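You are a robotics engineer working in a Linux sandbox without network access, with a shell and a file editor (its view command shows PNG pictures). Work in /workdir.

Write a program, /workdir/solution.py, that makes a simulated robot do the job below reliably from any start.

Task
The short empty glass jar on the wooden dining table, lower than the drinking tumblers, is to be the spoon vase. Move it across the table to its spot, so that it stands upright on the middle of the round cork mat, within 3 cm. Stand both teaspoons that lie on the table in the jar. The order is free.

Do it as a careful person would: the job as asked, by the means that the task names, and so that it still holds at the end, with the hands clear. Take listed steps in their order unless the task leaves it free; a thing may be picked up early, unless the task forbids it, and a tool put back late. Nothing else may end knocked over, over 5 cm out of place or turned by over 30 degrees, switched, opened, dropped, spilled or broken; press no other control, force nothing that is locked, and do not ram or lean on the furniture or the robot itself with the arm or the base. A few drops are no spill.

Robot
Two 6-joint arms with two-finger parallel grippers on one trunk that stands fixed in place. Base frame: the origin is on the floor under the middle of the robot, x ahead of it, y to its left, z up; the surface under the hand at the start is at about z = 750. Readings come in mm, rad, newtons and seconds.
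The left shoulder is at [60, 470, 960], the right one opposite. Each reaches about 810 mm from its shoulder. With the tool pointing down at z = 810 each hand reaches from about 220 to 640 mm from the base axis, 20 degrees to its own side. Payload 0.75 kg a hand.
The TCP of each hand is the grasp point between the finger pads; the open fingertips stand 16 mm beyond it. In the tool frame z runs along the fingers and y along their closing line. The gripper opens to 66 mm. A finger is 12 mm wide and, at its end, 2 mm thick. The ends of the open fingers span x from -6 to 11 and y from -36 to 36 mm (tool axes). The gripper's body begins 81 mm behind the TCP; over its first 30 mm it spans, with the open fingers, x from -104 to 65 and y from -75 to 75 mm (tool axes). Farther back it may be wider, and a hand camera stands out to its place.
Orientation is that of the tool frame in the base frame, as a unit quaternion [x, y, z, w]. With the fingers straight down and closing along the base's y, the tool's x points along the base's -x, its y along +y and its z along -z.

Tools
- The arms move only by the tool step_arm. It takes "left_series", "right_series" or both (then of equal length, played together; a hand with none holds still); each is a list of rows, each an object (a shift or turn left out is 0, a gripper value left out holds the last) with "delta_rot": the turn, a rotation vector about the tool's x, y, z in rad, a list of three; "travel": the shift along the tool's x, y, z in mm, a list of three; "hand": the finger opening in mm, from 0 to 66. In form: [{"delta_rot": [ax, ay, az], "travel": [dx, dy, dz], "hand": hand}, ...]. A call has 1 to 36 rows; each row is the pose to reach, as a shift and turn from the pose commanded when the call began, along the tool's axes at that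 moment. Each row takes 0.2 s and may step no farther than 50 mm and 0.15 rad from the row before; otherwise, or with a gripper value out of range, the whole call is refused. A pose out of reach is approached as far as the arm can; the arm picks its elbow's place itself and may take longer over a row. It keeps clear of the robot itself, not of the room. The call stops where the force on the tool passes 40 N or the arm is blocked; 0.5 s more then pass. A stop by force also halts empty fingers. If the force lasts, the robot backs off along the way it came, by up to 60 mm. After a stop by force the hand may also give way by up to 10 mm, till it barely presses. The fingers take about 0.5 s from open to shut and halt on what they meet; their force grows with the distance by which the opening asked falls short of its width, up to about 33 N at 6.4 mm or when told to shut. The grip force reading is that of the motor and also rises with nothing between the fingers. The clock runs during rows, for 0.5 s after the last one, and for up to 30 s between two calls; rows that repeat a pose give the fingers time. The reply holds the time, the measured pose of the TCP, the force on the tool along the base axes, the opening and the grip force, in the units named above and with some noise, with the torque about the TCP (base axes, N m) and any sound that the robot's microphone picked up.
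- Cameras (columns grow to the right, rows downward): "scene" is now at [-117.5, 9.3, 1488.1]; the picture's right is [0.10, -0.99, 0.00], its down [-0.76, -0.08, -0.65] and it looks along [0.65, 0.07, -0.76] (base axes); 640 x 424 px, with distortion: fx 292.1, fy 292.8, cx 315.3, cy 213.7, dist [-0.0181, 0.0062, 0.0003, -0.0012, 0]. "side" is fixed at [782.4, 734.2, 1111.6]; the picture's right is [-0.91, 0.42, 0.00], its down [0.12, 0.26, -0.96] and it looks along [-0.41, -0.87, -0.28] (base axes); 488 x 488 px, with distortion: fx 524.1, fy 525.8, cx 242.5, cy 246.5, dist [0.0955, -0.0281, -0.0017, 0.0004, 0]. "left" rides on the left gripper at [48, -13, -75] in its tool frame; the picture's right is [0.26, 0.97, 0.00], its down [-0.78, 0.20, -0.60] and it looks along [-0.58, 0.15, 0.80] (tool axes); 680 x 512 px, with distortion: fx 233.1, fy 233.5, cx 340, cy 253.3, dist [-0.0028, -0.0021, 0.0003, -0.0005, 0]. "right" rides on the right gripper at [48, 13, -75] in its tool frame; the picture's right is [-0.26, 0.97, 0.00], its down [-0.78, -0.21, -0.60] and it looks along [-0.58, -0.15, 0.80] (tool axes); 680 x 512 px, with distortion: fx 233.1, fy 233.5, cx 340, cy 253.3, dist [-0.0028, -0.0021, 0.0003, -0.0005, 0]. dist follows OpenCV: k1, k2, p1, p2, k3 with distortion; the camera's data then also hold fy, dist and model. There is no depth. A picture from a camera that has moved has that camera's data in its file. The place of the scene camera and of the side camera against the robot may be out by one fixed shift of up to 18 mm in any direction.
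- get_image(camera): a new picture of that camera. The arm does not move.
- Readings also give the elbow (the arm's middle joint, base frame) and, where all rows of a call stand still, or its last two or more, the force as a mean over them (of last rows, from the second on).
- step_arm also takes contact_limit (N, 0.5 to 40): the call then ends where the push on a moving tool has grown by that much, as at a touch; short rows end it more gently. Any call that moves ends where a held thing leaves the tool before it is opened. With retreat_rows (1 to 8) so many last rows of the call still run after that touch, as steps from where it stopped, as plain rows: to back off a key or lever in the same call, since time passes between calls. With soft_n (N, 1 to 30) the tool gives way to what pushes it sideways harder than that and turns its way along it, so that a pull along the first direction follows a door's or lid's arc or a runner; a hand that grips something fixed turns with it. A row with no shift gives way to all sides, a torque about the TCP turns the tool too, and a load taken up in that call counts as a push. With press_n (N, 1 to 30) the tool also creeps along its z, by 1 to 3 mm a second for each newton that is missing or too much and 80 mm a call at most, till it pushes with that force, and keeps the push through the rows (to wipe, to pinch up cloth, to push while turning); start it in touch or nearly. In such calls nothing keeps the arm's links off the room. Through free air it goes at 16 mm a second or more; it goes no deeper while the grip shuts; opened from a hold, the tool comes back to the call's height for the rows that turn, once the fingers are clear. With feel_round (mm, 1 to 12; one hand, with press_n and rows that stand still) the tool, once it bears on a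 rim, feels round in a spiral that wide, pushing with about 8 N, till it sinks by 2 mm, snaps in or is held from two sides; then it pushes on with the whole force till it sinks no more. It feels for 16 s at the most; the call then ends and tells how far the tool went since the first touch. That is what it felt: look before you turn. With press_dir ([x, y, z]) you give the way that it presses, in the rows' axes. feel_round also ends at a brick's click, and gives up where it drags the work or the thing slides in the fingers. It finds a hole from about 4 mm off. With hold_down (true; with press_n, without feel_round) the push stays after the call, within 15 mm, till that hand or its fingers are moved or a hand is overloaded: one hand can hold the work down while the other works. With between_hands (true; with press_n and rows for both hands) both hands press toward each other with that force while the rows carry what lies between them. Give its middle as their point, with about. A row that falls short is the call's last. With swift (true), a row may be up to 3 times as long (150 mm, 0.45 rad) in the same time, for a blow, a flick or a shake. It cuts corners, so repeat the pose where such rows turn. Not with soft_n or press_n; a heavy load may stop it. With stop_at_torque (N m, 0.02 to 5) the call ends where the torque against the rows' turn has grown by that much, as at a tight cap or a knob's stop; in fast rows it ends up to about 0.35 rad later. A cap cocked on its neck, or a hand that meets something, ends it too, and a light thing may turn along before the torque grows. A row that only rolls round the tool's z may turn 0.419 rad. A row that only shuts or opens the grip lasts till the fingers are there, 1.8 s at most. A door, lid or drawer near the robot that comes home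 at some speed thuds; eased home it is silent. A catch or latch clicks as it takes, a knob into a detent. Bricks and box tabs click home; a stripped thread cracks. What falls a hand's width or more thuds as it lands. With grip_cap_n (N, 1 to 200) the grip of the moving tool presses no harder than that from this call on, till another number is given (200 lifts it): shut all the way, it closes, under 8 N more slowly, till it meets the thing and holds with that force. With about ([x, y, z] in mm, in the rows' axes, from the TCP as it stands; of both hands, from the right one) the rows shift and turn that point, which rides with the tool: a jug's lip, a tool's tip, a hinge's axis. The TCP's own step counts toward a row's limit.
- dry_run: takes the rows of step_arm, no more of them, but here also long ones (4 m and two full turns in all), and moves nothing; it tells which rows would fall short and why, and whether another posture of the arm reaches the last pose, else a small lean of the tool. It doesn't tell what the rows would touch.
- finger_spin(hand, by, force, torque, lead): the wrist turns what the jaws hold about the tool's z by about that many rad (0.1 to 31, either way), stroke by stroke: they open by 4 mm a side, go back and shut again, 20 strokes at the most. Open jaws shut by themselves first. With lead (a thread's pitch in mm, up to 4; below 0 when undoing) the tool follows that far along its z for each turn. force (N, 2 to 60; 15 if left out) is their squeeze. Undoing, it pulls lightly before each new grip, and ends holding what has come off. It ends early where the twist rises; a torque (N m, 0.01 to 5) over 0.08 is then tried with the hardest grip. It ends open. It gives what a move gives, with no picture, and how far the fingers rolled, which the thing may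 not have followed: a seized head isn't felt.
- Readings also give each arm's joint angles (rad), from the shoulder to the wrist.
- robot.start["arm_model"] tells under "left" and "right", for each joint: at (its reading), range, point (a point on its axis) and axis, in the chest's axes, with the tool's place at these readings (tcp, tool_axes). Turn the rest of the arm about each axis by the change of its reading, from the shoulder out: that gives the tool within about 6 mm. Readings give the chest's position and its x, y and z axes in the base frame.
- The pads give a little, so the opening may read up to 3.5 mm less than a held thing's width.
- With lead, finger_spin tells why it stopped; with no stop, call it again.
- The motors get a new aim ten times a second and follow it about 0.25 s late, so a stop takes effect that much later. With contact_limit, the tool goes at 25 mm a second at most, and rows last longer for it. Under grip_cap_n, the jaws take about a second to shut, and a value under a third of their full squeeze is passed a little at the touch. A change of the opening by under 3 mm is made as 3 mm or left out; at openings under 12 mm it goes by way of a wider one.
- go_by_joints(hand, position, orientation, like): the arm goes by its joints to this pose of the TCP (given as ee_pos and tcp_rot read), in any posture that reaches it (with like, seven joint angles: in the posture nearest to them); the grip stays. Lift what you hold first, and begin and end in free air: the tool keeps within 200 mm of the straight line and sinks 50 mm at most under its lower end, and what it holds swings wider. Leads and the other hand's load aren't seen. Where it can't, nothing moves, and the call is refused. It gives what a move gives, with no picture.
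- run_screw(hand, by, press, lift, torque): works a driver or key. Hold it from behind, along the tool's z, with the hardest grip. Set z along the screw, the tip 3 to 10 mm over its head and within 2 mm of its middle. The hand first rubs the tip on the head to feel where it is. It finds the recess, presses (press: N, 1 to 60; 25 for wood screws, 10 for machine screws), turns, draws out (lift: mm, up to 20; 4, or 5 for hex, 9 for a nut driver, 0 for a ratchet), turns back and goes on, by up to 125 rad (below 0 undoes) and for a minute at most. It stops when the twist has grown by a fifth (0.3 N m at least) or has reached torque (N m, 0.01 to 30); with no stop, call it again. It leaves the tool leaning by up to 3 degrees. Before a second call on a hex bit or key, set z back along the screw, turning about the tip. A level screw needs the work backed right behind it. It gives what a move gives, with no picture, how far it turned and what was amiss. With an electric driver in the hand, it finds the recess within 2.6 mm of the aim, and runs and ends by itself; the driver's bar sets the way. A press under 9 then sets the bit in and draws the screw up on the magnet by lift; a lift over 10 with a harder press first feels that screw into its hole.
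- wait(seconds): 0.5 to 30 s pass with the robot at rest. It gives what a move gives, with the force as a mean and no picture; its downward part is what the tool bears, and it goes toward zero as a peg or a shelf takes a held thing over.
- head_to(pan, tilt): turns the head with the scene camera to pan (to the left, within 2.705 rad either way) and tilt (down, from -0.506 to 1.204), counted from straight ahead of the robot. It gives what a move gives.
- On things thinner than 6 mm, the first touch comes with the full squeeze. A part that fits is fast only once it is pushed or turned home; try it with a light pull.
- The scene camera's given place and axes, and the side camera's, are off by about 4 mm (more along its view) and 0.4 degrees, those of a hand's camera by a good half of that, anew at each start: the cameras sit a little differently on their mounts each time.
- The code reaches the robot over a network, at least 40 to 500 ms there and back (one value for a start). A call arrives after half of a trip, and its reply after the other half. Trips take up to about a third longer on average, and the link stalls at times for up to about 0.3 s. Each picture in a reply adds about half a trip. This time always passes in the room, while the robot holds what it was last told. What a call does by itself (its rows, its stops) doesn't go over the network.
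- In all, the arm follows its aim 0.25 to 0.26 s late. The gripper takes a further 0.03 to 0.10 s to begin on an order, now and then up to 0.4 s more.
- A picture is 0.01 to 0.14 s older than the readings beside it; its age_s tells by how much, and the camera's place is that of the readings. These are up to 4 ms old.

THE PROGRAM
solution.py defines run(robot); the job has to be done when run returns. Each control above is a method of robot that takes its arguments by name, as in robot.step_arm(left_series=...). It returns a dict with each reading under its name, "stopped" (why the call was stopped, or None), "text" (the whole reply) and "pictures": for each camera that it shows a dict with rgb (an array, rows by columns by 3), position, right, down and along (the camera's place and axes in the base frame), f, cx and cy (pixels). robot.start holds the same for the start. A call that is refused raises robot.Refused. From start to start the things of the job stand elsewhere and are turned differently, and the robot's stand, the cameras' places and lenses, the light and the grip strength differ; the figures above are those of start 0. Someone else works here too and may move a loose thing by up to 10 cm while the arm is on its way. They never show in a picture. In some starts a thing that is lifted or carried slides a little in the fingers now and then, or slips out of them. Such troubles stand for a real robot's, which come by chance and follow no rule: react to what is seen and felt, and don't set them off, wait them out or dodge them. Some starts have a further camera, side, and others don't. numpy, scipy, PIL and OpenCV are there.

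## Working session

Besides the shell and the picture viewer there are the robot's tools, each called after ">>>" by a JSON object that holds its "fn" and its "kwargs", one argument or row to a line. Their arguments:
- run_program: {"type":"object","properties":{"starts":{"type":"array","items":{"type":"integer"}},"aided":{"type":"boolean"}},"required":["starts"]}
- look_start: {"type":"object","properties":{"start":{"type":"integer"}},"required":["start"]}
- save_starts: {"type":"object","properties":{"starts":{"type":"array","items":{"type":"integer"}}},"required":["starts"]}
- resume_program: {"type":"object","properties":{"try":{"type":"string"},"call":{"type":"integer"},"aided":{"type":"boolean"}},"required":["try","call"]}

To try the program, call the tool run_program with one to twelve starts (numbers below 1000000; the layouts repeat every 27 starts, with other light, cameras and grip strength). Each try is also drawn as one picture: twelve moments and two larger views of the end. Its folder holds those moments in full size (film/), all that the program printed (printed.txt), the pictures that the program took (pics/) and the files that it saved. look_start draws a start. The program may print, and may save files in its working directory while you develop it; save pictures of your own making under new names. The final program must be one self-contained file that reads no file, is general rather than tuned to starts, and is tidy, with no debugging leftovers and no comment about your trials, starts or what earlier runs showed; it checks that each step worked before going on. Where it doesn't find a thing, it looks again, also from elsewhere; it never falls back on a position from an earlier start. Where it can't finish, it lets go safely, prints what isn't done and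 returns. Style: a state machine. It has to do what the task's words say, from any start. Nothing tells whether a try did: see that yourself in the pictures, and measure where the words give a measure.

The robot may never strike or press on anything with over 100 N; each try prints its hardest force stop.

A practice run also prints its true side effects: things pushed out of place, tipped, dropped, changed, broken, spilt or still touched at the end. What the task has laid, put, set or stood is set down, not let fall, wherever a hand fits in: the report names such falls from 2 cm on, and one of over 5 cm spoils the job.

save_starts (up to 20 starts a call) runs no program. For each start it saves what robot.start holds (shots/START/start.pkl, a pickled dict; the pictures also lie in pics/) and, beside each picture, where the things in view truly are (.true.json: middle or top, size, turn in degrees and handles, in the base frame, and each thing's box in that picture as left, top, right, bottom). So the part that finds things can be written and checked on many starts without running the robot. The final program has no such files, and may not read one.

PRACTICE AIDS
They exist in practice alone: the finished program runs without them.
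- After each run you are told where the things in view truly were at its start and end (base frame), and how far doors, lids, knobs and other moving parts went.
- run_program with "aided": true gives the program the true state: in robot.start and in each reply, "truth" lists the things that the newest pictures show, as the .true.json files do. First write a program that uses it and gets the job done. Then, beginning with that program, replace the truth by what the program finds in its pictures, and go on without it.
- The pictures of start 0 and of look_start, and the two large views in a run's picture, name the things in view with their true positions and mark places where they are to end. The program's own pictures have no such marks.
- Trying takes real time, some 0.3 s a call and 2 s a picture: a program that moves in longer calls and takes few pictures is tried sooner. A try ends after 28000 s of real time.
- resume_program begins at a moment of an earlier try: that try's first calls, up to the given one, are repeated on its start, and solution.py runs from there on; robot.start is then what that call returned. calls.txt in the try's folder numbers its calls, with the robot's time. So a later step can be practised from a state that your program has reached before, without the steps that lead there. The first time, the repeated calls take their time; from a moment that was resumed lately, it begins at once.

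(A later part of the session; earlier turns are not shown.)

View /workdir/v/m0.jpg

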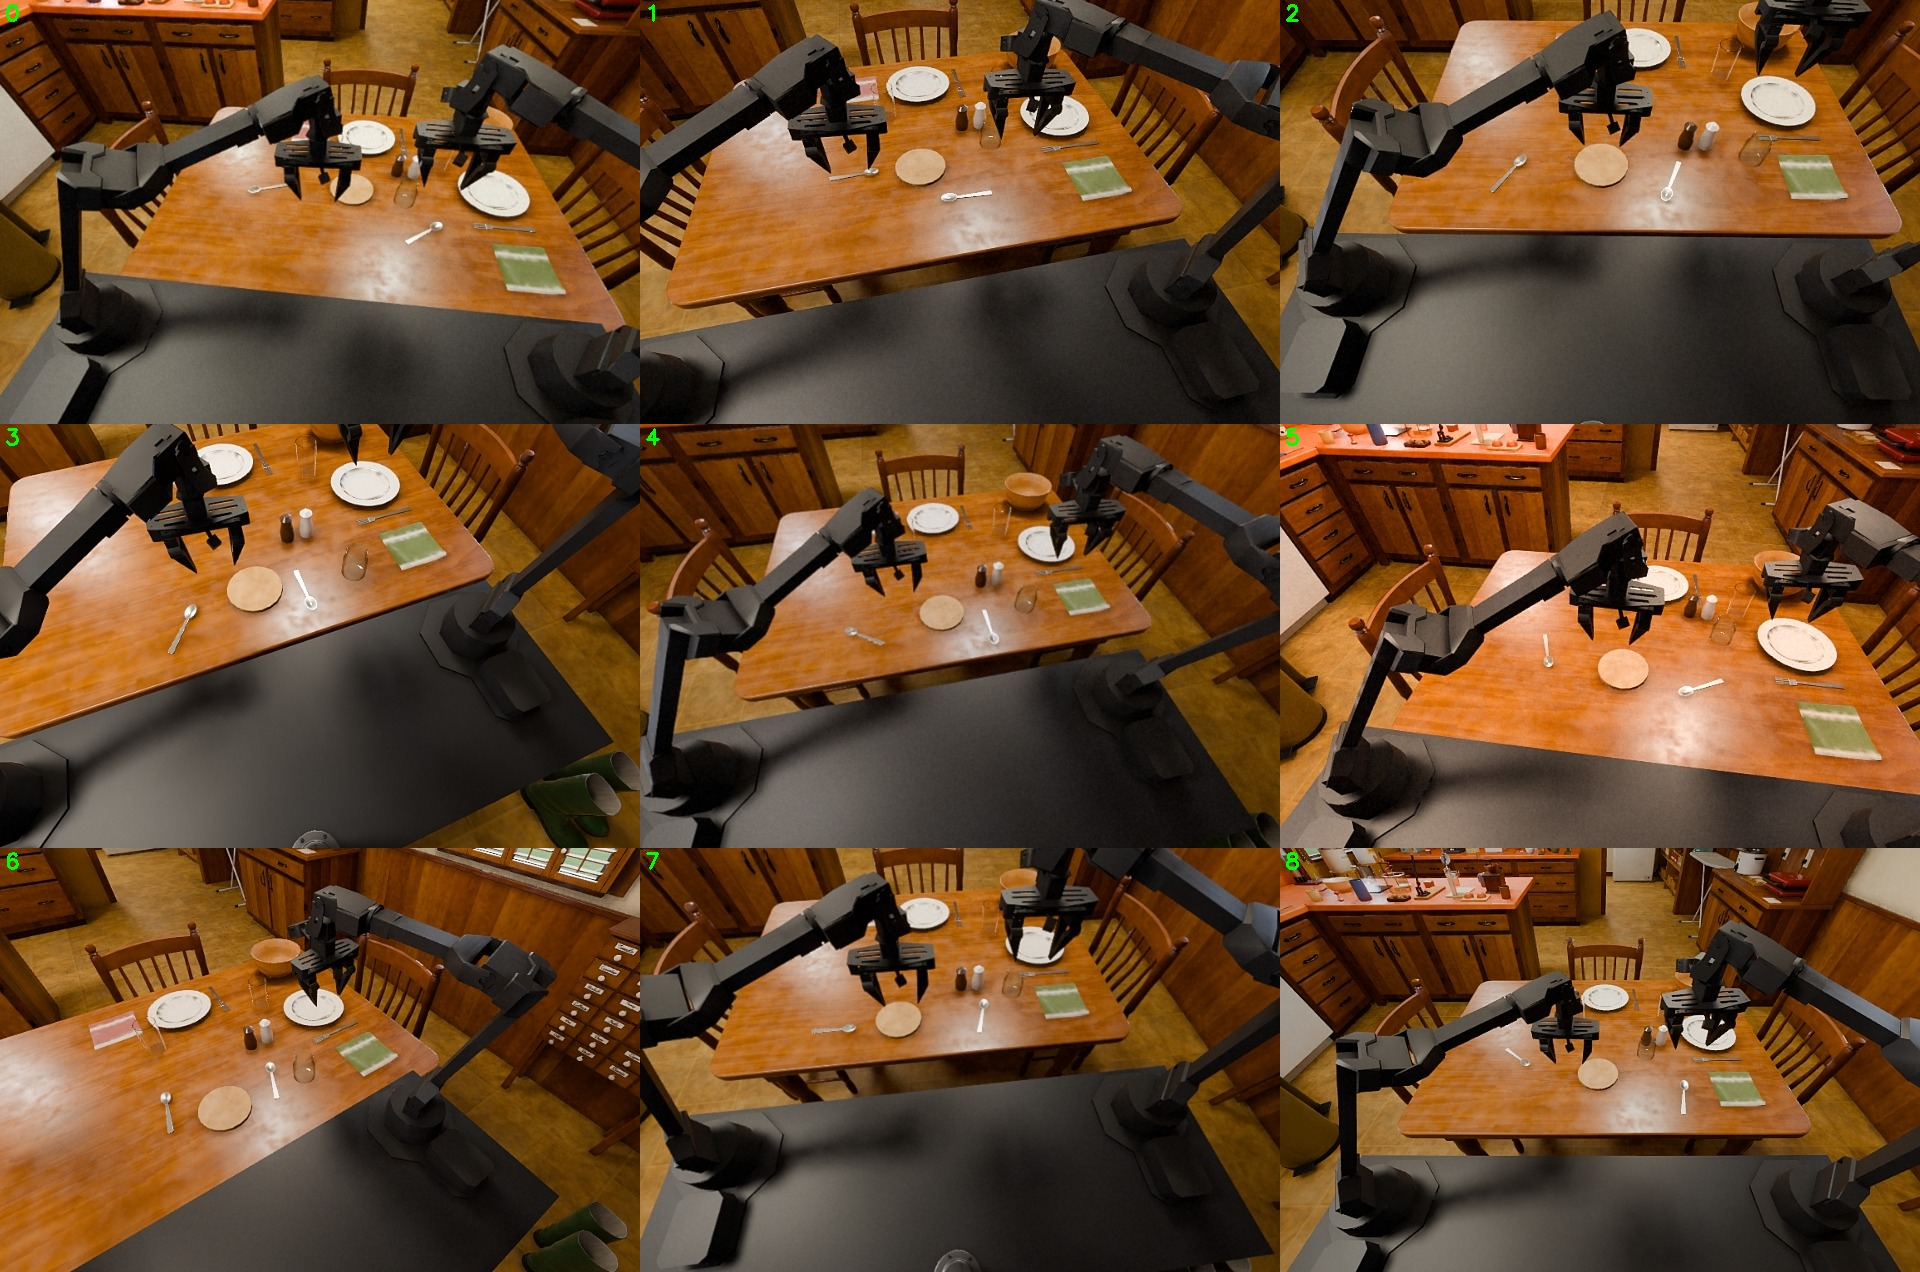

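```bash
cd /workdir; cat > /tmp/list.py <<'E'
import json,glob,pickle,numpy as np
for s in range(30):
    st=pickle.load(open(f'shots/{s}/start.pkl','rb'))
    T={}
    for f in glob.glob(f'shots/{s}/pics/*.true.json'):
        for t in json.load(open(f))['things']:
            T[(t['name'],tuple(t.get('centre',())))]=t
    p=st['pictures']
    print(s,'side' in p, 'L',np.round(st['left_ee_pos']),'R',np.round(st['right_ee_pos']), 'f',p['scene']['f'],p['left']['f'],p['scene']['rgb'].shape,p['left']['rgb'].shape)
    o=''
    for k in sorted(T):
        t=T[k]
        if 'size' not in t: o+=str(t); continue
        o+=f" {t['name'].split()[-1][:4]}{[int(v) for v in t['centre']]}{'' if t['size'] in ([150,150,12],[68,66,88],[144,29,7],[44,44,85]) else t['size']}"+(f" y{t['yaw']:.0f}" if 'spoon' in t['name'] else '')
    print('   ',o)
E
python3 /tmp/list.py
```

```text
0 True L [ 288.   39. 1061.] R [ 300. -190. 1110.] f 292.1 233.1 (424, 640, 3) (512, 680, 3)
     triv[616, -47, 756] jar[579, -223, 794] teas[452, -275, 753] y-54 teas[595, 241, 753] y110
1 True L [ 343.   90. 1046.] R [ 350. -229. 1071.] f 338.3 233.1 (424, 640, 3) (512, 680, 3)
     triv[598, -49, 756] jar[661, -281, 794] teas[464, -160, 753] y88 teas[607, 146, 753] y-89
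2 True L [ 290.   -9. 1021.] R [ 360. -313. 1125.] f 320.0 233.1 (424, 640, 3) (512, 680, 3)
     triv[436, -15, 756] jar[468, -442, 794] shak[518, -260, 792] shak[518, -320, 792] teas[386, -208, 753] y157 teas[407, 240, 753] y-32
3 True L [ 290.   -4. 1022.] R [ 325. -308. 1141.] f 321.4 233.1 (424, 640, 3) (512, 680, 3)
     triv[415, -65, 756] jar[375, -340, 794] shak[567, -210, 792] shak[567, -270, 792] teas[364, 140, 753] y-35 teas[367, -190, 753] y180
4 True L [ 354.   24. 1022.] R [ 337. -386. 1076.] f 276.0 233.1 (424, 640, 3) (512, 680, 3)
     triv[476, -96, 756] jar[450, -380, 794]{'name': 'napkin', 'centre': [460.0, -600.0, 752.0], 'corners': [[384.0, -524.0, 751.0], [385.0, -673.0, 751.0], [536.0, -677.0, 751.0], [532.0, -523.0, 754.0]], 'top_z': 759.0, 'own_corners': [[536.0, -677.0, 751.0], [537.0, -670.0, 752.0], [531.0, -672.0, 753.0], [530.0, -673.0, 754.0]], 'lies_open': 0.26} shak[590, -260, 792] shak[590, -320, 792] teas[390, -240, 753] y180 teas[430, 165, 753] y56
5 True L [ 289.   31. 1085.] R [ 396. -314. 1082.] f 318.2 233.1 (424, 640, 3) (512, 680, 3)
     triv[485, 5, 756] jar[651, -299, 794] fork[500, -530, 752][190.0, 22.0, 4.0]{'name': 'napkin', 'centre': [360.0, -550.0, 752.0], 'corners': [[284.0, -474.0, 751.0], [285.0, -623.0, 751.0], [436.0, -627.0, 751.0], [432.0, -473.0, 754.0]], 'top_z': 759.0, 'own_corners': [[436.0, -627.0, 751.0], [437.0, -620.0, 752.0], [431.0, -622.0, 753.0], [430.0, -623.0, 754.0]], 'lies_open': 0.26} teas[449, -218, 753] y116 teas[531, 247, 753] y-161
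6 True L [ 396.  470. 1074.] R [ 329. -399. 1078.] f 304.0 233.1 (424, 640, 3) (512, 680, 3)
     triv[409, -119, 756] jar[388, -371, 794] fork[500, -580, 752][190.0, 22.0, 4.0]{'name': 'napkin', 'centre': [360.0, -600.0, 752.0], 'corners': [[284.0, -524.0, 751.0], [285.0, -673.0, 751.0], [436.0, -677.0, 751.0], [432.0, -523.0, 754.0]], 'top_z': 759.0, 'own_corners': [[436.0, -677.0, 751.0], [437.0, -670.0, 752.0], [431.0, -672.0, 753.0], [430.0, -673.0, 754.0]], 'lies_open': 0.26} shak[600, -292, 792] shak[600, -352, 792] teas[427, -281, 753] y-19 teas[489, 21, 753] y-10
7 True L [ 284.   58. 1056.] R [ 292. -200. 1138.] f 278.6 233.1 (424, 640, 3) (512, 680, 3)
     triv[483, 113, 756] jar[566, -284, 794] teas[467, 323, 753] y-92 teas[471, -163, 753] y-17
8 True L [ 348.   65. 1022.] R [ 290. -203. 1130.] f 259.1 233.1 (424, 640, 3) (512, 680, 3)
     triv[523, -11, 756] jar[625, -200, 794] teas[421, -306, 753] y-14 teas[613, 308, 753] y-130 stan[3310, 2550, 390][920.0, 480.0, 780.0]
9 True L [ 354.   24. 1022.] R [ 337. -248. 1084.] f 248.6 233.1 (424, 640, 3) (512, 680, 3)
     triv[550, -34, 756] jar[528, -334, 794] teas[467, -203, 753] y156 teas[629, 177, 753] y-71
10 True L [ 290.    4. 1022.] R [ 339. -413. 1075.] f 269.1 233.1 (424, 640, 3) (512, 680, 3)
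     triv[424, -103, 756] jar[446, -381, 794] fork[550, -580, 752][190.0, 22.0, 4.0]{'name': 'napkin', 'centre': [410.0, -600.0, 752.0], 'corners': [[334.0, -524.0, 751.0], [335.0, -673.0, 751.0], [486.0, -677.0, 751.0], [482.0, -523.0, 754.0]], 'top_z': 759.0, 'own_corners': [[486.0, -677.0, 751.0], [487.0, -670.0, 752.0], [481.0, -672.0, 753.0], [480.0, -673.0, 754.0]], 'lies_open': 0.26} shak[650, -315, 792] shak[650, -375, 792] teas[521, 110, 753] y-57 teas[571, -369, 753] y99
11 True L [ 289.   31. 1056.] R [ 340. -243. 1074.] f 317.8 233.1 (424, 640, 3) (512, 680, 3)
     triv[551, -61, 756] jar[634, -338, 794]{'name': 'napkin', 'centre': [410.0, -550.0, 752.0], 'corners': [[334.0, -474.0, 751.0], [335.0, -623.0, 751.0], [486.0, -627.0, 751.0], [482.0, -473.0, 754.0]], 'top_z': 759.0, 'own_corners': [[486.0, -627.0, 751.0], [487.0, -620.0, 752.0], [481.0, -622.0, 753.0], [480.0, -623.0, 754.0]], 'lies_open': 0.26} teas[542, -231, 753] y-2 teas[562, 213, 753] y-19
12 True L [ 290.  -18. 1023.] R [ 305. -411. 1056.] f 308.3 233.1 (424, 640, 3) (512, 680, 3)
     triv[369, -103, 756] jar[376, -353, 794] fork[500, -530, 752][190.0, 22.0, 4.0]{'name': 'napkin', 'centre': [360.0, -550.0, 752.0], 'corners': [[284.0, -474.0, 751.0], [286.0, -623.0, 751.0], [436.0, -627.0, 751.0], [433.0, -473.0, 754.0]], 'top_z': 759.0, 'own_corners': [[436.0, -627.0, 751.0], [437.0, -620.0, 752.0], [432.0, -622.0, 753.0], [430.0, -623.0, 754.0]], 'lies_open': 0.26, 'box': [-11, 139, 2, 167]} shak[600, -281, 792] shak[600, -341, 792] teas[393, 49, 753] y179 teas[480, -315, 753] y97
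13 True L [ 351.   48. 1022.] R [ 383. -310. 1096.] f 278.1 233.1 (424, 640, 3) (512, 680, 3)
     triv[538, -22, 756] jar[455, -325, 794]{'name': 'napkin', 'centre': [460.0, -550.0, 752.0], 'corners': [[384.0, -474.0, 751.0], [385.0, -623.0, 751.0], [536.0, -627.0, 751.0], [532.0, -473.0, 754.0]], 'top_z': 759.0, 'own_corners': [[536.0, -627.0, 751.0], [537.0, -620.0, 752.0], [531.0, -622.0, 753.0], [530.0, -623.0, 754.0]], 'lies_open': 0.26} shak[587, -210, 792] shak[587, -270, 792] teas[387, -190, 753] y180 teas[416, 269, 753] y-59 stan[3310, 2500, 390][920.0, 480.0, 780.0]
14 True L [ 350.   56. 1023.] R [ 320. -270. 1138.] f 340.3 233.1 (424, 640, 3) (512, 680, 3)
     triv[531, -45, 756] jar[653, -327, 794] teas[452, -307, 753] y141 teas[508, 184, 753] y101
15 True L [ 288.   42. 1056.] R [ 373. -278. 1094.] f 270.1 233.1 (424, 640, 3) (512, 680, 3)
     triv[487, 18, 756] jar[570, -239, 794] fork[550, -480, 752][190.0, 22.0, 4.0]{'name': 'napkin', 'centre': [410.0, -500.0, 752.0], 'corners': [[334.0, -424.0, 751.0], [335.0, -573.0, 751.0], [486.0, -577.0, 751.0], [482.0, -423.0, 754.0]], 'top_z': 759.0, 'own_corners': [[486.0, -577.0, 751.0], [487.0, -570.0, 752.0], [481.0, -572.0, 753.0], [480.0, -573.0, 754.0]], 'lies_open': 0.26, 'box': [-11, 67, 32, 163]} teas[435, -171, 753] y-165 teas[481, 224, 753] y-157
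16 True L [ 353.   32. 1022.] R [ 292. -200. 1110.] f 257.8 233.1 (424, 640, 3) (512, 680, 3)
     triv[440, 33, 756] jar[427, -299, 794] shak[602, -210, 792] teas[472, -174, 753] y171 teas[490, 223, 753] y-84
17 True L [ 287.   43. 1058.] R [ 404. -309. 1048.] f 249.0 233.1 (424, 640, 3) (512, 680, 3)
     triv[529, -40, 756] jar[553, -354, 794]{'name': 'napkin', 'centre': [460.0, -600.0, 752.0], 'corners': [[384.0, -524.0, 751.0], [385.0, -673.0, 751.0], [536.0, -677.0, 751.0], [532.0, -523.0, 754.0]], 'top_z': 759.0, 'own_corners': [[536.0, -677.0, 751.0], [537.0, -670.0, 752.0], [531.0, -672.0, 753.0], [530.0, -673.0, 754.0]], 'lies_open': 0.26} shak[651, -260, 792] shak[651, -320, 792] teas[474, -207, 753] y-167 teas[514, 209, 753] y103 stan[3310, 2450, 390][920.0, 480.0, 780.0]
18 True L [ 354.   21. 1021.] R [ 367. -299. 1058.] f 340.3 233.1 (424, 640, 3) (512, 680, 3)
     triv[468, 40, 756] jar[476, -324, 794] fork[500, -480, 752][190.0, 22.0, 4.0]{'name': 'napkin', 'centre': [360.0, -500.0, 752.0], 'corners': [[284.0, -424.0, 751.0], [285.0, -573.0, 751.0], [436.0, -577.0, 751.0], [432.0, -423.0, 754.0]], 'top_z': 759.0, 'own_corners': [[436.0, -577.0, 751.0], [437.0, -570.0, 752.0], [431.0, -572.0, 753.0], [430.0, -573.0, 754.0]], 'lies_open': 0.26} teas[409, 205, 753] y-66 teas[511, -190, 753] y7
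19 True L [ 290.    3. 1022.] R [ 401. -359. 1108.] f 257.3 233.1 (424, 640, 3) (512, 680, 3)
     triv[610, -80, 756] jar[473, -377, 794] fork[500, -530, 752][190.0, 22.0, 4.0]{'name': 'napkin', 'centre': [360.0, -550.0, 752.0], 'corners': [[284.0, -474.0, 751.0], [285.0, -623.0, 751.0], [436.0, -627.0, 751.0], [432.0, -473.0, 754.0]], 'top_z': 759.0, 'own_corners': [[436.0, -627.0, 751.0], [437.0, -620.0, 752.0], [431.0, -622.0, 753.0], [430.0, -623.0, 754.0]], 'lies_open': 0.26} shak[671, -210, 792] shak[671, -270, 792] teas[337, -178, 753] y10 teas[508, 132, 753] y-146 stan[3210, 2500, 390][920.0, 480.0, 780.0]
20 True L [ 286.   49. 1078.] R [ 373. -188. 1024.] f 314.3 233.1 (424, 640, 3) (512, 680, 3)
     triv[575, 29, 756] jar[498, -316, 794] fork[550, -480, 752][190.0, 22.0, 4.0]{'name': 'napkin', 'centre': [410.0, -500.0, 752.0], 'corners': [[334.0, -424.0, 751.0], [335.0, -573.0, 751.0], [486.0, -577.0, 751.0], [482.0, -423.0, 754.0]], 'top_z': 759.0, 'own_corners': [[486.0, -577.0, 751.0], [487.0, -570.0, 752.0], [481.0, -572.0, 753.0], [480.0, -573.0, 754.0]], 'lies_open': 0.26, 'box': [-12, 68, 39, 178]} teas[569, 350, 753] y163 teas[618, -154, 753] y-167 stan[3260, 2550, 390][920.0, 480.0, 780.0]
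21 True L [ 290.  -12. 1021.] R [ 331. -294. 1049.] f 264.2 233.1 (424, 640, 3) (512, 680, 3)
     triv[433, -66, 756] jar[493, -421, 794]{'name': 'napkin', 'centre': [460.0, -550.0, 752.0], 'corners': [[384.0, -474.0, 751.0], [385.0, -623.0, 751.0], [536.0, -627.0, 751.0], [532.0, -473.0, 754.0]], 'top_z': 759.0, 'own_corners': [[536.0, -627.0, 751.0], [537.0, -620.0, 752.0], [531.0, -622.0, 753.0], [530.0, -623.0, 754.0]], 'lies_open': 0.26} shak[623, -210, 792] shak[623, -270, 792] teas[512, -255, 753] y65 teas[513, 130, 753] y-30 stan[3310, 2500, 390][920.0, 480.0, 780.0]
22 True L [ 353.   31. 1022.] R [ 411. -348. 1066.] f 307.9 233.1 (424, 640, 3) (512, 680, 3)
     triv[384, -31, 756] jar[396, -335, 794] fork[500, -530, 752][190.0, 22.0, 4.0]{'name': 'napkin', 'centre': [360.0, -550.0, 752.0], 'corners': [[284.0, -474.0, 751.0], [285.0, -623.0, 751.0], [436.0, -627.0, 751.0], [432.0, -473.0, 754.0]], 'top_z': 759.0, 'own_corners': [[436.0, -627.0, 751.0], [437.0, -620.0, 752.0], [431.0, -622.0, 753.0], [430.0, -623.0, 754.0]], 'lies_open': 0.26} shak[546, -210, 792] shak[546, -270, 792] plat[650, -530, 761][230.0, 230.0, 22.0] teas[336, -267, 753] y2 teas[503, 165, 753] y103
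23 True L [ 290.    5. 1023.] R [ 280. -353. 1054.] f 256.5 233.1 (424, 640, 3) (512, 680, 3)
     triv[399, -77, 756] jar[427, -406, 794] fork[500, -530, 752][190.0, 22.0, 4.0]{'name': 'napkin', 'centre': [360.0, -550.0, 752.0], 'corners': [[284.0, -474.0, 751.0], [285.0, -623.0, 751.0], [436.0, -627.0, 751.0], [432.0, -473.0, 754.0]], 'top_z': 759.0, 'own_corners': [[436.0, -627.0, 751.0], [437.0, -620.0, 752.0], [431.0, -622.0, 753.0], [430.0, -623.0, 754.0]], 'lies_open': 0.26} shak[600, -261, 792] shak[600, -321, 792] teas[443, -264, 753] y-166 teas[542, 156, 753] y15
24 True L [ 349.   60. 1022.] R [ 307. -320. 1075.] f 297.9 233.1 (424, 640, 3) (512, 680, 3)
     triv[457, -52, 756] jar[543, -310, 794] fork[550, -480, 752][190.0, 22.0, 4.0]{'name': 'napkin', 'centre': [410.0, -500.0, 752.0], 'corners': [[334.0, -424.0, 751.0], [335.0, -573.0, 751.0], [486.0, -577.0, 751.0], [482.0, -423.0, 754.0]], 'top_z': 759.0, 'own_corners': [[486.0, -577.0, 751.0], [487.0, -570.0, 752.0], [481.0, -572.0, 753.0], [480.0, -573.0, 754.0]], 'lies_open': 0.26} teas[389, -269, 753] y-120 teas[514, 150, 753] y81
25 True L [ 290.    6. 1022.] R [ 271. -229. 1150.] f 289.2 233.1 (424, 640, 3) (512, 680, 3)
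     triv[448, -50, 756] jar[441, -328, 794] shak[532, -260, 792] teas[370, -208, 753] y171 teas[471, 156, 753] y29 stan[3260, 2450, 390][920.0, 480.0, 780.0]
26 True L [ 281.   71. 1072.] R [ 336. -248. 1049.] f 270.9 233.1 (424, 640, 3) (512, 680, 3)
     triv[376, -52, 756] jar[506, -199, 794]{'name': 'napkin', 'centre': [410.0, -550.0, 752.0], 'corners': [[334.0, -474.0, 751.0], [336.0, -623.0, 751.0], [486.0, -627.0, 751.0], [483.0, -473.0, 754.0]], 'top_z': 759.0, 'own_corners': [[486.0, -627.0, 751.0], [487.0, -620.0, 752.0], [482.0, -622.0, 753.0], [480.0, -623.0, 754.0]], 'lies_open': 0.26} shak[581, -210, 792] shak[581, -270, 792] teas[387, -228, 753] y-101 teas[511, 202, 753] y-132
27 True L [ 349.   65. 1022.] R [ 394. -309. 1086.] f 317.9 233.1 (424, 640, 3) (512, 680, 3)
     triv[616, -47, 756] jar[579, -223, 794] fork[500, -530, 752][190.0, 22.0, 4.0]{'name': 'napkin', 'centre': [360.0, -550.0, 752.0], 'corners': [[284.0, -474.0, 751.0], [285.0, -623.0, 751.0], [436.0, -627.0, 751.0], [432.0, -473.0, 754.0]], 'top_z': 759.0, 'own_corners': [[436.0, -627.0, 751.0], [437.0, -620.0, 752.0], [431.0, -622.0, 753.0], [430.0, -623.0, 754.0]], 'lies_open': 0.26} shak[720, -270, 792] teas[452, -275, 753] y-54 teas[595, 241, 753] y110
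28 True L [ 352.   41. 1022.] R [ 268. -764. 1104.] f 291.8 233.1 (424, 640, 3) (512, 680, 3)
     triv[598, -49, 756] jar[661, -281, 794] teas[464, -160, 753] y88 teas[607, 146, 753] y-89 stan[3310, 2500, 390][920.0, 480.0, 780.0]
29 True L [ 354.   24. 1022.] R [ 380. -444. 1086.] f 298.1 233.1 (424, 640, 3) (512, 680, 3)
     triv[436, -15, 756] jar[468, -442, 794] fork[550, -580, 752][190.0, 22.0, 4.0]{'name': 'napkin', 'centre': [410.0, -600.0, 752.0], 'corners': [[334.0, -524.0, 751.0], [335.0, -673.0, 751.0], [486.0, -677.0, 751.0], [482.0, -523.0, 754.0]], 'top_z': 759.0, 'own_corners': [[486.0, -677.0, 751.0], [487.0, -670.0, 752.0], [481.0, -672.0, 753.0], [480.0, -673.0, 754.0]], 'lies_open': 0.26} shak[518, -260, 792] shak[518, -320, 792] teas[386, -208, 753] y157 teas[407, 240, 753] y-32 stan[3260, 2450, 390][920.0, 480.0, 780.0]
```

```bash
cd /workdir; cat > /tmp/mont2.py <<'E'
import cv2,numpy as np,json
ims=[];sp=[]
for s in range(30):
    im=cv2.imread(f'shots/{s}/pics/000_side.png'); T=json.load(open(f'shots/{s}/pics/000_side.true.json'))['things']
    for t in T:
        b=t.get('box')
        if 'jar' in t['name']:
            cx,cy=(b[0]+b[2])//2,(b[1]+b[3])//2; r=int(max(b[2]-b[0],b[3]-b[1])*0.7)
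            c=cv2.getRectSubPix(im,(2*r,2*r),(cx,cy)); ims.append((r,cv2.resize(c,(300,300),interpolation=cv2.INTER_CUBIC)))
        if 'spoon' in t['name']:
            cx,cy=(b[0]+b[2])//2,(b[1]+b[3])//2; r=int(max(b[2]-b[0],b[3]-b[1])*0.6)
            c=cv2.getRectSubPix(im,(2*r,2*r),(cx,cy)); sp.append((r,cv2.resize(c,(300,300),interpolation=cv2.INTER_CUBIC)))
ims.sort(key=lambda a:-a[0]); sp.sort(key=lambda a:-a[0])
print([a[0] for a in ims],[a[0] for a in sp])
cv2.imwrite('v/a.jpg',np.vstack([np.hstack([a[1] for a in ims[:4]]),np.hstack([a[1] for a in sp[:4]])]),[1,92])
E
python3 /tmp/mont2.py
```

```text
[76, 74, 73, 70, 69, 67, 67, 60, 51, 49, 49, 44, 39, 39, 39, 38, 37, 37, 36, 36, 36, 35, 35, 34, 34, 33, 33, 31, 28, 26] [78, 72, 71, 67, 65, 63, 61, 61, 57, 57, 56, 54, 52, 52, 51, 51, 51, 49, 49, 46, 45, 45, 45, 45, 45, 45, 43, 43, 40, 40, 39, 39, 39, 37, 37, 37, 36, 36, 36, 36, 35, 35, 34, 33, 31, 31, 30, 30, 26, 26, 25, 25, 25, 25, 22, 22, 19, 19, 16, 13]
```

View /workdir/v/a.jpg

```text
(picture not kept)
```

```bash
cd /workdir; mkdir -p dev; cat > dev/kin.py <<'E'
import numpy as np
from scipy.spatial.transform import Rotation as Rot
def rotv(v): return Rot.from_rotvec(v).as_matrix()
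class Chain:
    def __init__(s,start,side):
        m=start['arm_model'][side]
        s.at=np.array(m['at']); s.rng=np.array(m['range']); s.pt=np.array(m['point']); s.ax=np.array(m['axis'])
        s.tcp=np.array(m['tcp']); s.R=np.array(m['tool_axes']).T
        s.o=np.array(start['chest position'])
    def fk(s,q):
        R=np.eye(3); t=np.zeros(3)
        for i in range(7):
            if i==2: continue
            a=s.ax[i]/np.linalg.norm(s.ax[i])
            Ri=rotv(a*(q[i]-s.at[i])); t=t+R@(s.pt[i]-Ri@s.pt[i]); R=R@Ri
        return R@s.tcp+t+s.o,R@s.R
E
cat > /tmp/t.py <<'E'
import sys; sys.path.insert(0,'dev')
from kin import *
import pickle
np.set_printoptions(precision=3,suppress=True,linewidth=150)
for k in (0,6,28):
  st=pickle.load(open(f'shots/{k}/start.pkl','rb'))
  for side in('left','right'):
    c=Chain(st,side)
    p,R=c.fk(np.zeros(7)); print(k,side,p,R.T.ravel())
    R_=np.eye(3);t=np.zeros(3)
    if k==0:
      for i in range(7):
        if i==2: continue
        a=c.ax[i]/np.linalg.norm(c.ax[i]); print('   ',i,R_@c.pt[i]+t,R_@a)
        Ri=rotv(a*(0-c.at[i])); t=t+R_@(c.pt[i]-Ri@c.pt[i]); R_=R_@Ri
E
python3 /tmp/t.py
```

```text
0 left [ 119.561  469.939 1759.801] [ 1.    -0.001  0.001  0.001  1.     0.    -0.001 -0.     1.   ]
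    0 [ 60. 470. -48.] [ 0.  0. -1.]
    1 [ 60. 470.   0.] [0. 1. 0.]
    3 [119.489 469.982 299.991] [ 0.  1. -0.]
    4 [119.517 470.027 500.02 ] [-0.  0. -1.]
    5 [119.542 470.025 600.078] [0. 1. 0.]
    6 [119.611 469.977 704.791] [-0.  0. -1.]
0 right [ 119.669 -469.991 1759.694] [ 1.     0.001  0.001 -0.001  1.     0.    -0.001 -0.     1.   ]
    0 [  60.  -470.   -48.1] [0. 0. 1.]
    1 [  60. -470.    0.] [-0.  1.  0.]
    3 [ 119.575 -470.046  300.035] [-0.  1. -0.]
    4 [ 119.64  -470.008  500.071] [ 0. -0.  1.]
    5 [ 119.654 -470.016  599.983] [0. 1. 0.]
    6 [ 119.623 -470.032  704.689] [ 0. -0.  1.]
6 left [ 119.253  470.105 1759.66 ] [ 1.    -0.001  0.001  0.001  1.    -0.    -0.001  0.     1.   ]
6 right [ 119.394 -469.867 1759.696] [ 1.     0.001  0.001 -0.001  1.     0.    -0.001 -0.     1.   ]
28 left [ 119.421  470.137 1760.061] [ 1.    -0.001  0.001  0.001  1.    -0.    -0.001  0.     1.   ]
28 right [ 119.338 -469.949 1760.062] [ 1.     0.001  0.001 -0.001  1.     0.    -0.001  0.     1.   ]
```

```bash
cd /workdir; cat > dev/base.py <<'E'
import numpy as np, pickle, os, time
from scipy.spatial.transform import Rotation as Rot
np.set_printoptions(precision=3,suppress=True,linewidth=170)
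def rotv(v): return Rot.from_rotvec(v).as_matrix()
def logr(R): return Rot.from_matrix(R).as_rotvec()
def Rz(a): return rotv([0,0,a])
def Ry(a): return rotv([0,a,0])
SH={'left':np.array([60.,470,960]),'right':np.array([60.,-470,960])}
SG={'left':-1,'right':1}
L1=np.hypot(300,59.5); AL=np.arctan2(59.5,300); L2=300.; L3=199.7
LO=np.array([-3.054,-1.815,0.035,-3.054,-1.8326,-3.054]); HI=np.array([3.054,1.2217,3.1067,3.054,2.199,3.054])
def fk(side,q):
    s=SG[side]; B=Rz(s*q[0])
    e=SH[side]+B@Ry(q[1]+AL)@[0,0,L1]; F=B@Ry(q[1]+q[2]); w=e+F@[0,0,L2]
    R=F@Rz(s*q[3])@Ry(q[4])@Rz(s*q[5]); return w+R[:,2]*L3,R
def ik(side,p,R):
    s=SG[side]; w=p-R[:,2]*L3-SH[side]; psi=np.arctan2(w[1],w[0]); r=np.hypot(w[0],w[1]); d=np.linalg.norm(w)
    if d>L1+L2-1: return []
    t1=np.arctan2(r,w[2])-np.arccos((L1**2+d*d-L2**2)/(2*L1*d)); t2=t1+np.pi-np.arccos((L1**2+L2**2-d*d)/(2*L1*L2))
    M=(Rz(psi)@Ry(t2)).T@R; out=[]
    for f in(1,-1):
        b=f*np.arccos(np.clip(M[2,2],-1,1)); a=np.arctan2(f*M[1,2],f*M[0,2]); c=np.arctan2(f*M[2,1],-f*M[2,0])
        q=np.array([s*psi,t1-AL,t2-t1+AL,s*a,b,s*c])
        if np.all(q>LO) and np.all(q<HI): out.append(q)
    return out
def tool(az,tilt,roll=0.): return Rz(az)@Ry(np.pi-tilt)@Rz(roll)
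class Bot:
    def __init__(s,robot):
        s.r=robot; s.last=robot.start; s.log=[]
        s.cmd={h:s.pose(h) for h in SH}
    def pose(s,h): return np.array(s.last[h+'_ee_pos']),Rot.from_quat(s.last[h+'_tcp_rot']).as_matrix()
    def q(s,h): return np.delete(s.last[h+'_joint angles'],2)
    def call(s,name,tag='',**k):
        r=getattr(s.r,name)(**k)
        if 'left_ee_pos' in r: s.last=r
        s.log.append(dict(name=name,tag=tag,reply=r,cmd=dict(s.cmd)))
        return r
    def rows(s,h,poses,hand=None):
        p0,R0=s.cmd[h]; out=[]
        for p,R in poses:
            d={'travel':(R0.T@(p-p0)).tolist(),'delta_rot':logr(R0.T@R).tolist()}
            if hand is not None: d['hand']=hand
            out.append(d)
        return out
    def line(s,h,p,R,step=30,rstep=0.12,hand=None,hold=0,**k):
        p0,R0=s.cmd[h]; p=np.array(p,float); w=logr(R0.T@R)
        n=int(max(1,np.ceil(np.linalg.norm(p-p0)/step),np.ceil(np.linalg.norm(w)/rstep)))
        P=[(p0+(p-p0)*i/n,R0@rotv(w*i/n)) for i in range(1,n+1)]+[(p,R)]*hold
        for i in range(0,len(P),36):
            rows=s.rows(h,P[i:i+36],hand); s.cmd[h]=P[i:i+36][-1]
            r=s.call('step_arm',**{h+'_series':rows},**k)
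            if r['stopped']: break
        s.rep(h,r); return r
    def rep(s,h,r):
        pm,Rm=s.pose(h); p,R=s.cmd[h]
        print(f"t={r['t']:.1f}",h,'cmd',p.round(1),'err',(pm-p).round(1),np.degrees(logr(Rm@R.T)).round(1),'F',r[h+'_contact_force'],'w',r[h+'_grip_width'],r[h+'_finger_force'],r['stopped'])
    def jump(s,h,p,R,like=None):
        k={} if like is None else {'like':np.insert(like,2,0).tolist()}
        s.cmd[h]=(np.array(p,float),R)
        r=s.call('go_by_joints',hand=h,position=list(map(float,p)),orientation=Rot.from_matrix(R).as_quat().tolist(),**k); s.rep(h,r); return r
    def look(s,cam,tag=''): return s.call('get_image',tag,camera=cam)
    def save(s): pickle.dump(s.log,open('log.pkl','wb'))
E
cat dev/base.py > solution.py; cat >> solution.py <<'E'
def run(robot):
    b=Bot(robot); print(os.getcwd(), os.listdir('.'), os.path.exists('/workdir/dev/base.py'))
    T=robot.start['truth']; print(str(T)[:300])
    things=T if isinstance(T,list) else T['things']
    jar=[np.array(t['centre']) for t in things if 'jar' in t['name']][0]
    sp=sorted([t for t in things if 'spoon' in t['name']],key=lambda t:t['centre'][1])
    print(fk('left',b.q('left')),b.pose('left'))
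    r=b.line('right',*b.cmd['right']); print(r.keys(),list(r.get('pictures',{}))); print(r['text'])
    r=robot.dry_run(right_series=[{'travel':[-700,0,0]}]); print(r)
    b.jump('left',[330,500,1000],tool(0,0))
    b.jump('right',[330,-620,1000],tool(0,0))
    r=b.call('head_to',pan=0,tilt=0.85); print(r['text'][-300:])
    r=b.look('scene'); print(r.keys()); print(r['text'])
    d=jar-SH['right']; az=np.arctan2(d[1],d[0])
    R=tool(az,0.35)
    top=np.array([jar[0],jar[1],838.])
    b.jump('right',top-R[:,2]*200,R); b.look('right')
    for dist in(120,60,30):
        b.line('right',top-R[:,2]*dist,R); b.look('right')
    b.look('scene'); b.look('side')
    s=sp[1]; c=np.array(s['centre']); 
    R=tool(np.radians(s['yaw']),0)
    if not ik('left',c+[0,0,100],R): print('no ik')
    b.jump('left',c+[0,0,150],R); b.look('left')
    for z in (80,40):
        b.line('left',c+[0,0,z],R); b.look('left')
    for w in (40,20,0):
        b.line('left',c+[0,0,40],R,hand=w,hold=2); b.look('left')
    for k in range(3):
      for d in ([2,0,0],[4,0,0],[6,0,0],[4,0,0],[2,0,0],[0,0,0]):
        b.line('left',c+[0,0,40]+np.roll(d,k),R)
    b.save()
E
```

```text
(no output)
```

>>> {"fn": "run_program", "kwargs": {
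  "starts": [2],
  "aided": true
}}

```text
start 2: the program ran to its end; ended at 36 s after 46 calls; force stops 0; side effects: none; picture: runs/003_start2/film.png
truly, at the start (base frame, mm): empty jelly jar middle [468.0, -442.0, 794.0], turned -74.0 degrees; cork trivet middle [436.0, -15.0, 756.0], turned 168.0 degrees; teaspoon middle [407.0, 240.0, 753.0], turned -32.0 degrees; teaspoon middle [386.0, -208.0, 753.0], turned 157.0 degrees; salt shaker middle [518.0, -320.0, 792.0], turned 90.0 degrees; pepper shaker middle [518.0, -260.0, 792.0], turned 90.0 degrees
truly, at the end (base frame, mm): empty jelly jar middle [468.0, -442.0, 794.0], turned -74.0 degrees; cork trivet middle [436.0, -15.0, 756.0], turned 168.0 degrees; teaspoon middle [407.0, 240.0, 753.0], turned -32.0 degrees; teaspoon middle [386.0, -208.0, 753.0], turned 157.0 degrees; salt shaker middle [518.0, -320.0, 792.0], turned 90.0 degrees; napkin middle [410.0, -600.0, 752.0], its own corners [[486.0, -677.0, 751.0], [487.0, -670.0, 752.0], [481.0, -672.0, 753.0], [480.0, -673.0, 754.0]], 26% lying open; fork middle [550.0, -580.0, 752.0], turned 90.0 degrees; pepper shaker middle [518.0, -260.0, 792.0], turned 90.0 degrees; supper plate middle [700.0, -580.0, 761.0], turned 90.0 degrees; tumbler middle [830.0, -420.0, 808.0], turned 90.0 degrees
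 8.7, -0.6] w 65.9 0.1 None
t=15.7 left cmd [407. 240. 833.] err [-1.2  1.1 -2.1] [0.2 0.2 0.1] F [3.4, -1.0, 5.2] w 65.9 0.1 None
t=16.8 left cmd [407. 240. 793.] err [-1.2  0.8 -0.3] [0.2 0.2 0.1] F [4.4, -2.2, 4.5] w 65.9 0.2 None
t=18.4 left cmd [407. 240. 793.] err [-1.7  1.1 -1.7] [0.2 0.3 0.1] F [-1.1, -0.3, 4.1] w 40.0 0.0 None
t=20.0 left cmd [407. 240. 793.] err [-1.5  1.9 -2.3] [ 0.4  0.2 -0. ] F [2.5, -0.1, 4.3] w 20.0 0.1 None
t=21.5 left cmd [407. 240. 793.] err [-2.4  1.2 -2.5] [ 0.1  0.4 -0.2] F [-2.8, 0.9, 4.6] w 0.0 19.4 None
t=22.5 left cmd [409. 240. 793.] err [-4.1  2.7 -3.3] [ 0.3  0.6 -0. ] F [-9.8, 6.6, 2.2] w 0.0 19.2 None
t=23.4 left cmd [411. 240. 793.] err [-5.6  2.5 -4.2] [ 0.4  0.8 -0. ] F [-14.0, 8.0, 3.6] w 0.0 19.6 None
t=24.1 left cmd [413. 240. 793.] err [-5.8  1.7 -5. ] [ 0.4  0.8 -0. ] F [-15.0, 7.4, 2.5] w 0.0 19.7 None
t=25.0 left cmd [411. 240. 793.] err [-3.6  1.6 -4.9] [ 0.4  0.8 -0. ] F [-7.4, 4.2, 2.2] w 0.0 19.7 None
t=25.8 left cmd [409. 240. 793.] err [-1.6  1.6 -5. ] [ 0.4  0.8 -0. ] F [2.0, -1.2, 3.6] w 0.0 19.8 None
t=26.6 left cmd [407. 240. 793.] err [-0.3  2.  -5.7] [ 0.5  0.9 -0. ] F [8.2, -3.3, 3.4] w 0.0 19.6 None
t=27.4 left cmd [407. 242. 793.] err [-2.7  1.8 -8. ] [ 0.5  1.  -0. ] F [9.4, -5.9, 0.0] w 0.0 19.5 None
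t=28.2 left cmd [407. 244. 793.] err [-4.2  0.8 -9.3] [ 0.6  1.1 -0. ] F [10.3, -7.4, -1.8] w 0.0 19.8 None
t=29.1 left cmd [407. 246. 793.] err [ -5.1   1.2 -10.6] [ 0.8  1.4 -0. ] F [11.3, -7.3, -3.8] w 0.0 19.3 None
t=29.9 left cmd [407. 244. 793.] err [ -5.1   3.4 -10.7] [ 0.8  1.4 -0. ] F [5.4, -2.1, -2.1] w 0.0 19.4 None
t=30.7 left cmd [407. 242. 793.] err [ -5.1   5.4 -10.6] [ 0.8  1.4 -0. ] F [-1.9, 0.9, -2.8] w 0.0 19.6 None
t=31.5 left cmd [407. 240. 793.] err [ -5.6   6.5 -10.5] [ 0.7  1.3 -0. ] F [-7.3, 6.4, -1.0] w 0.0 19.3 None
t=32.3 left cmd [407. 240. 795.] err [ -5.6   5.5 -12.3] [ 0.7  1.3 -0. ] F [-7.7, 6.0, -3.0] w 0.0 20.3 None
t=33.1 left cmd [407. 240. 797.] err [ -6.1   5.9 -13.8] [ 0.9  1.5 -0. ] F [-6.6, 5.5, -3.9] w 0.0 19.4 None
t=34.0 left cmd [407. 240. 799.] err [ -6.8   5.8 -15.1] [ 1.1  1.8 -0. ] F [-5.9, 4.6, -6.1] w 0.0 19.6 None
t=34.8 left cmd [407. 240. 797.] err [ -7.1   5.  -13. ] [ 1.1  1.7 -0. ] F [-4.8, 3.9, -3.7] w 0.0 19.2 None
t=35.6 left cmd [407. 240. 795.] err [ -6.7   4.7 -10.8] [ 1.1  1.6 -0.2] F [-0.2, 0.5, -1.8] w 0.0 19.2 None
t=36.4 left cmd [407. 240. 793.] err [-5.9  3.8 -8.6] [ 0.9  1.3 -0. ] F [-2.8, 2.4, -0.4] w 0.0 20.0 None
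```

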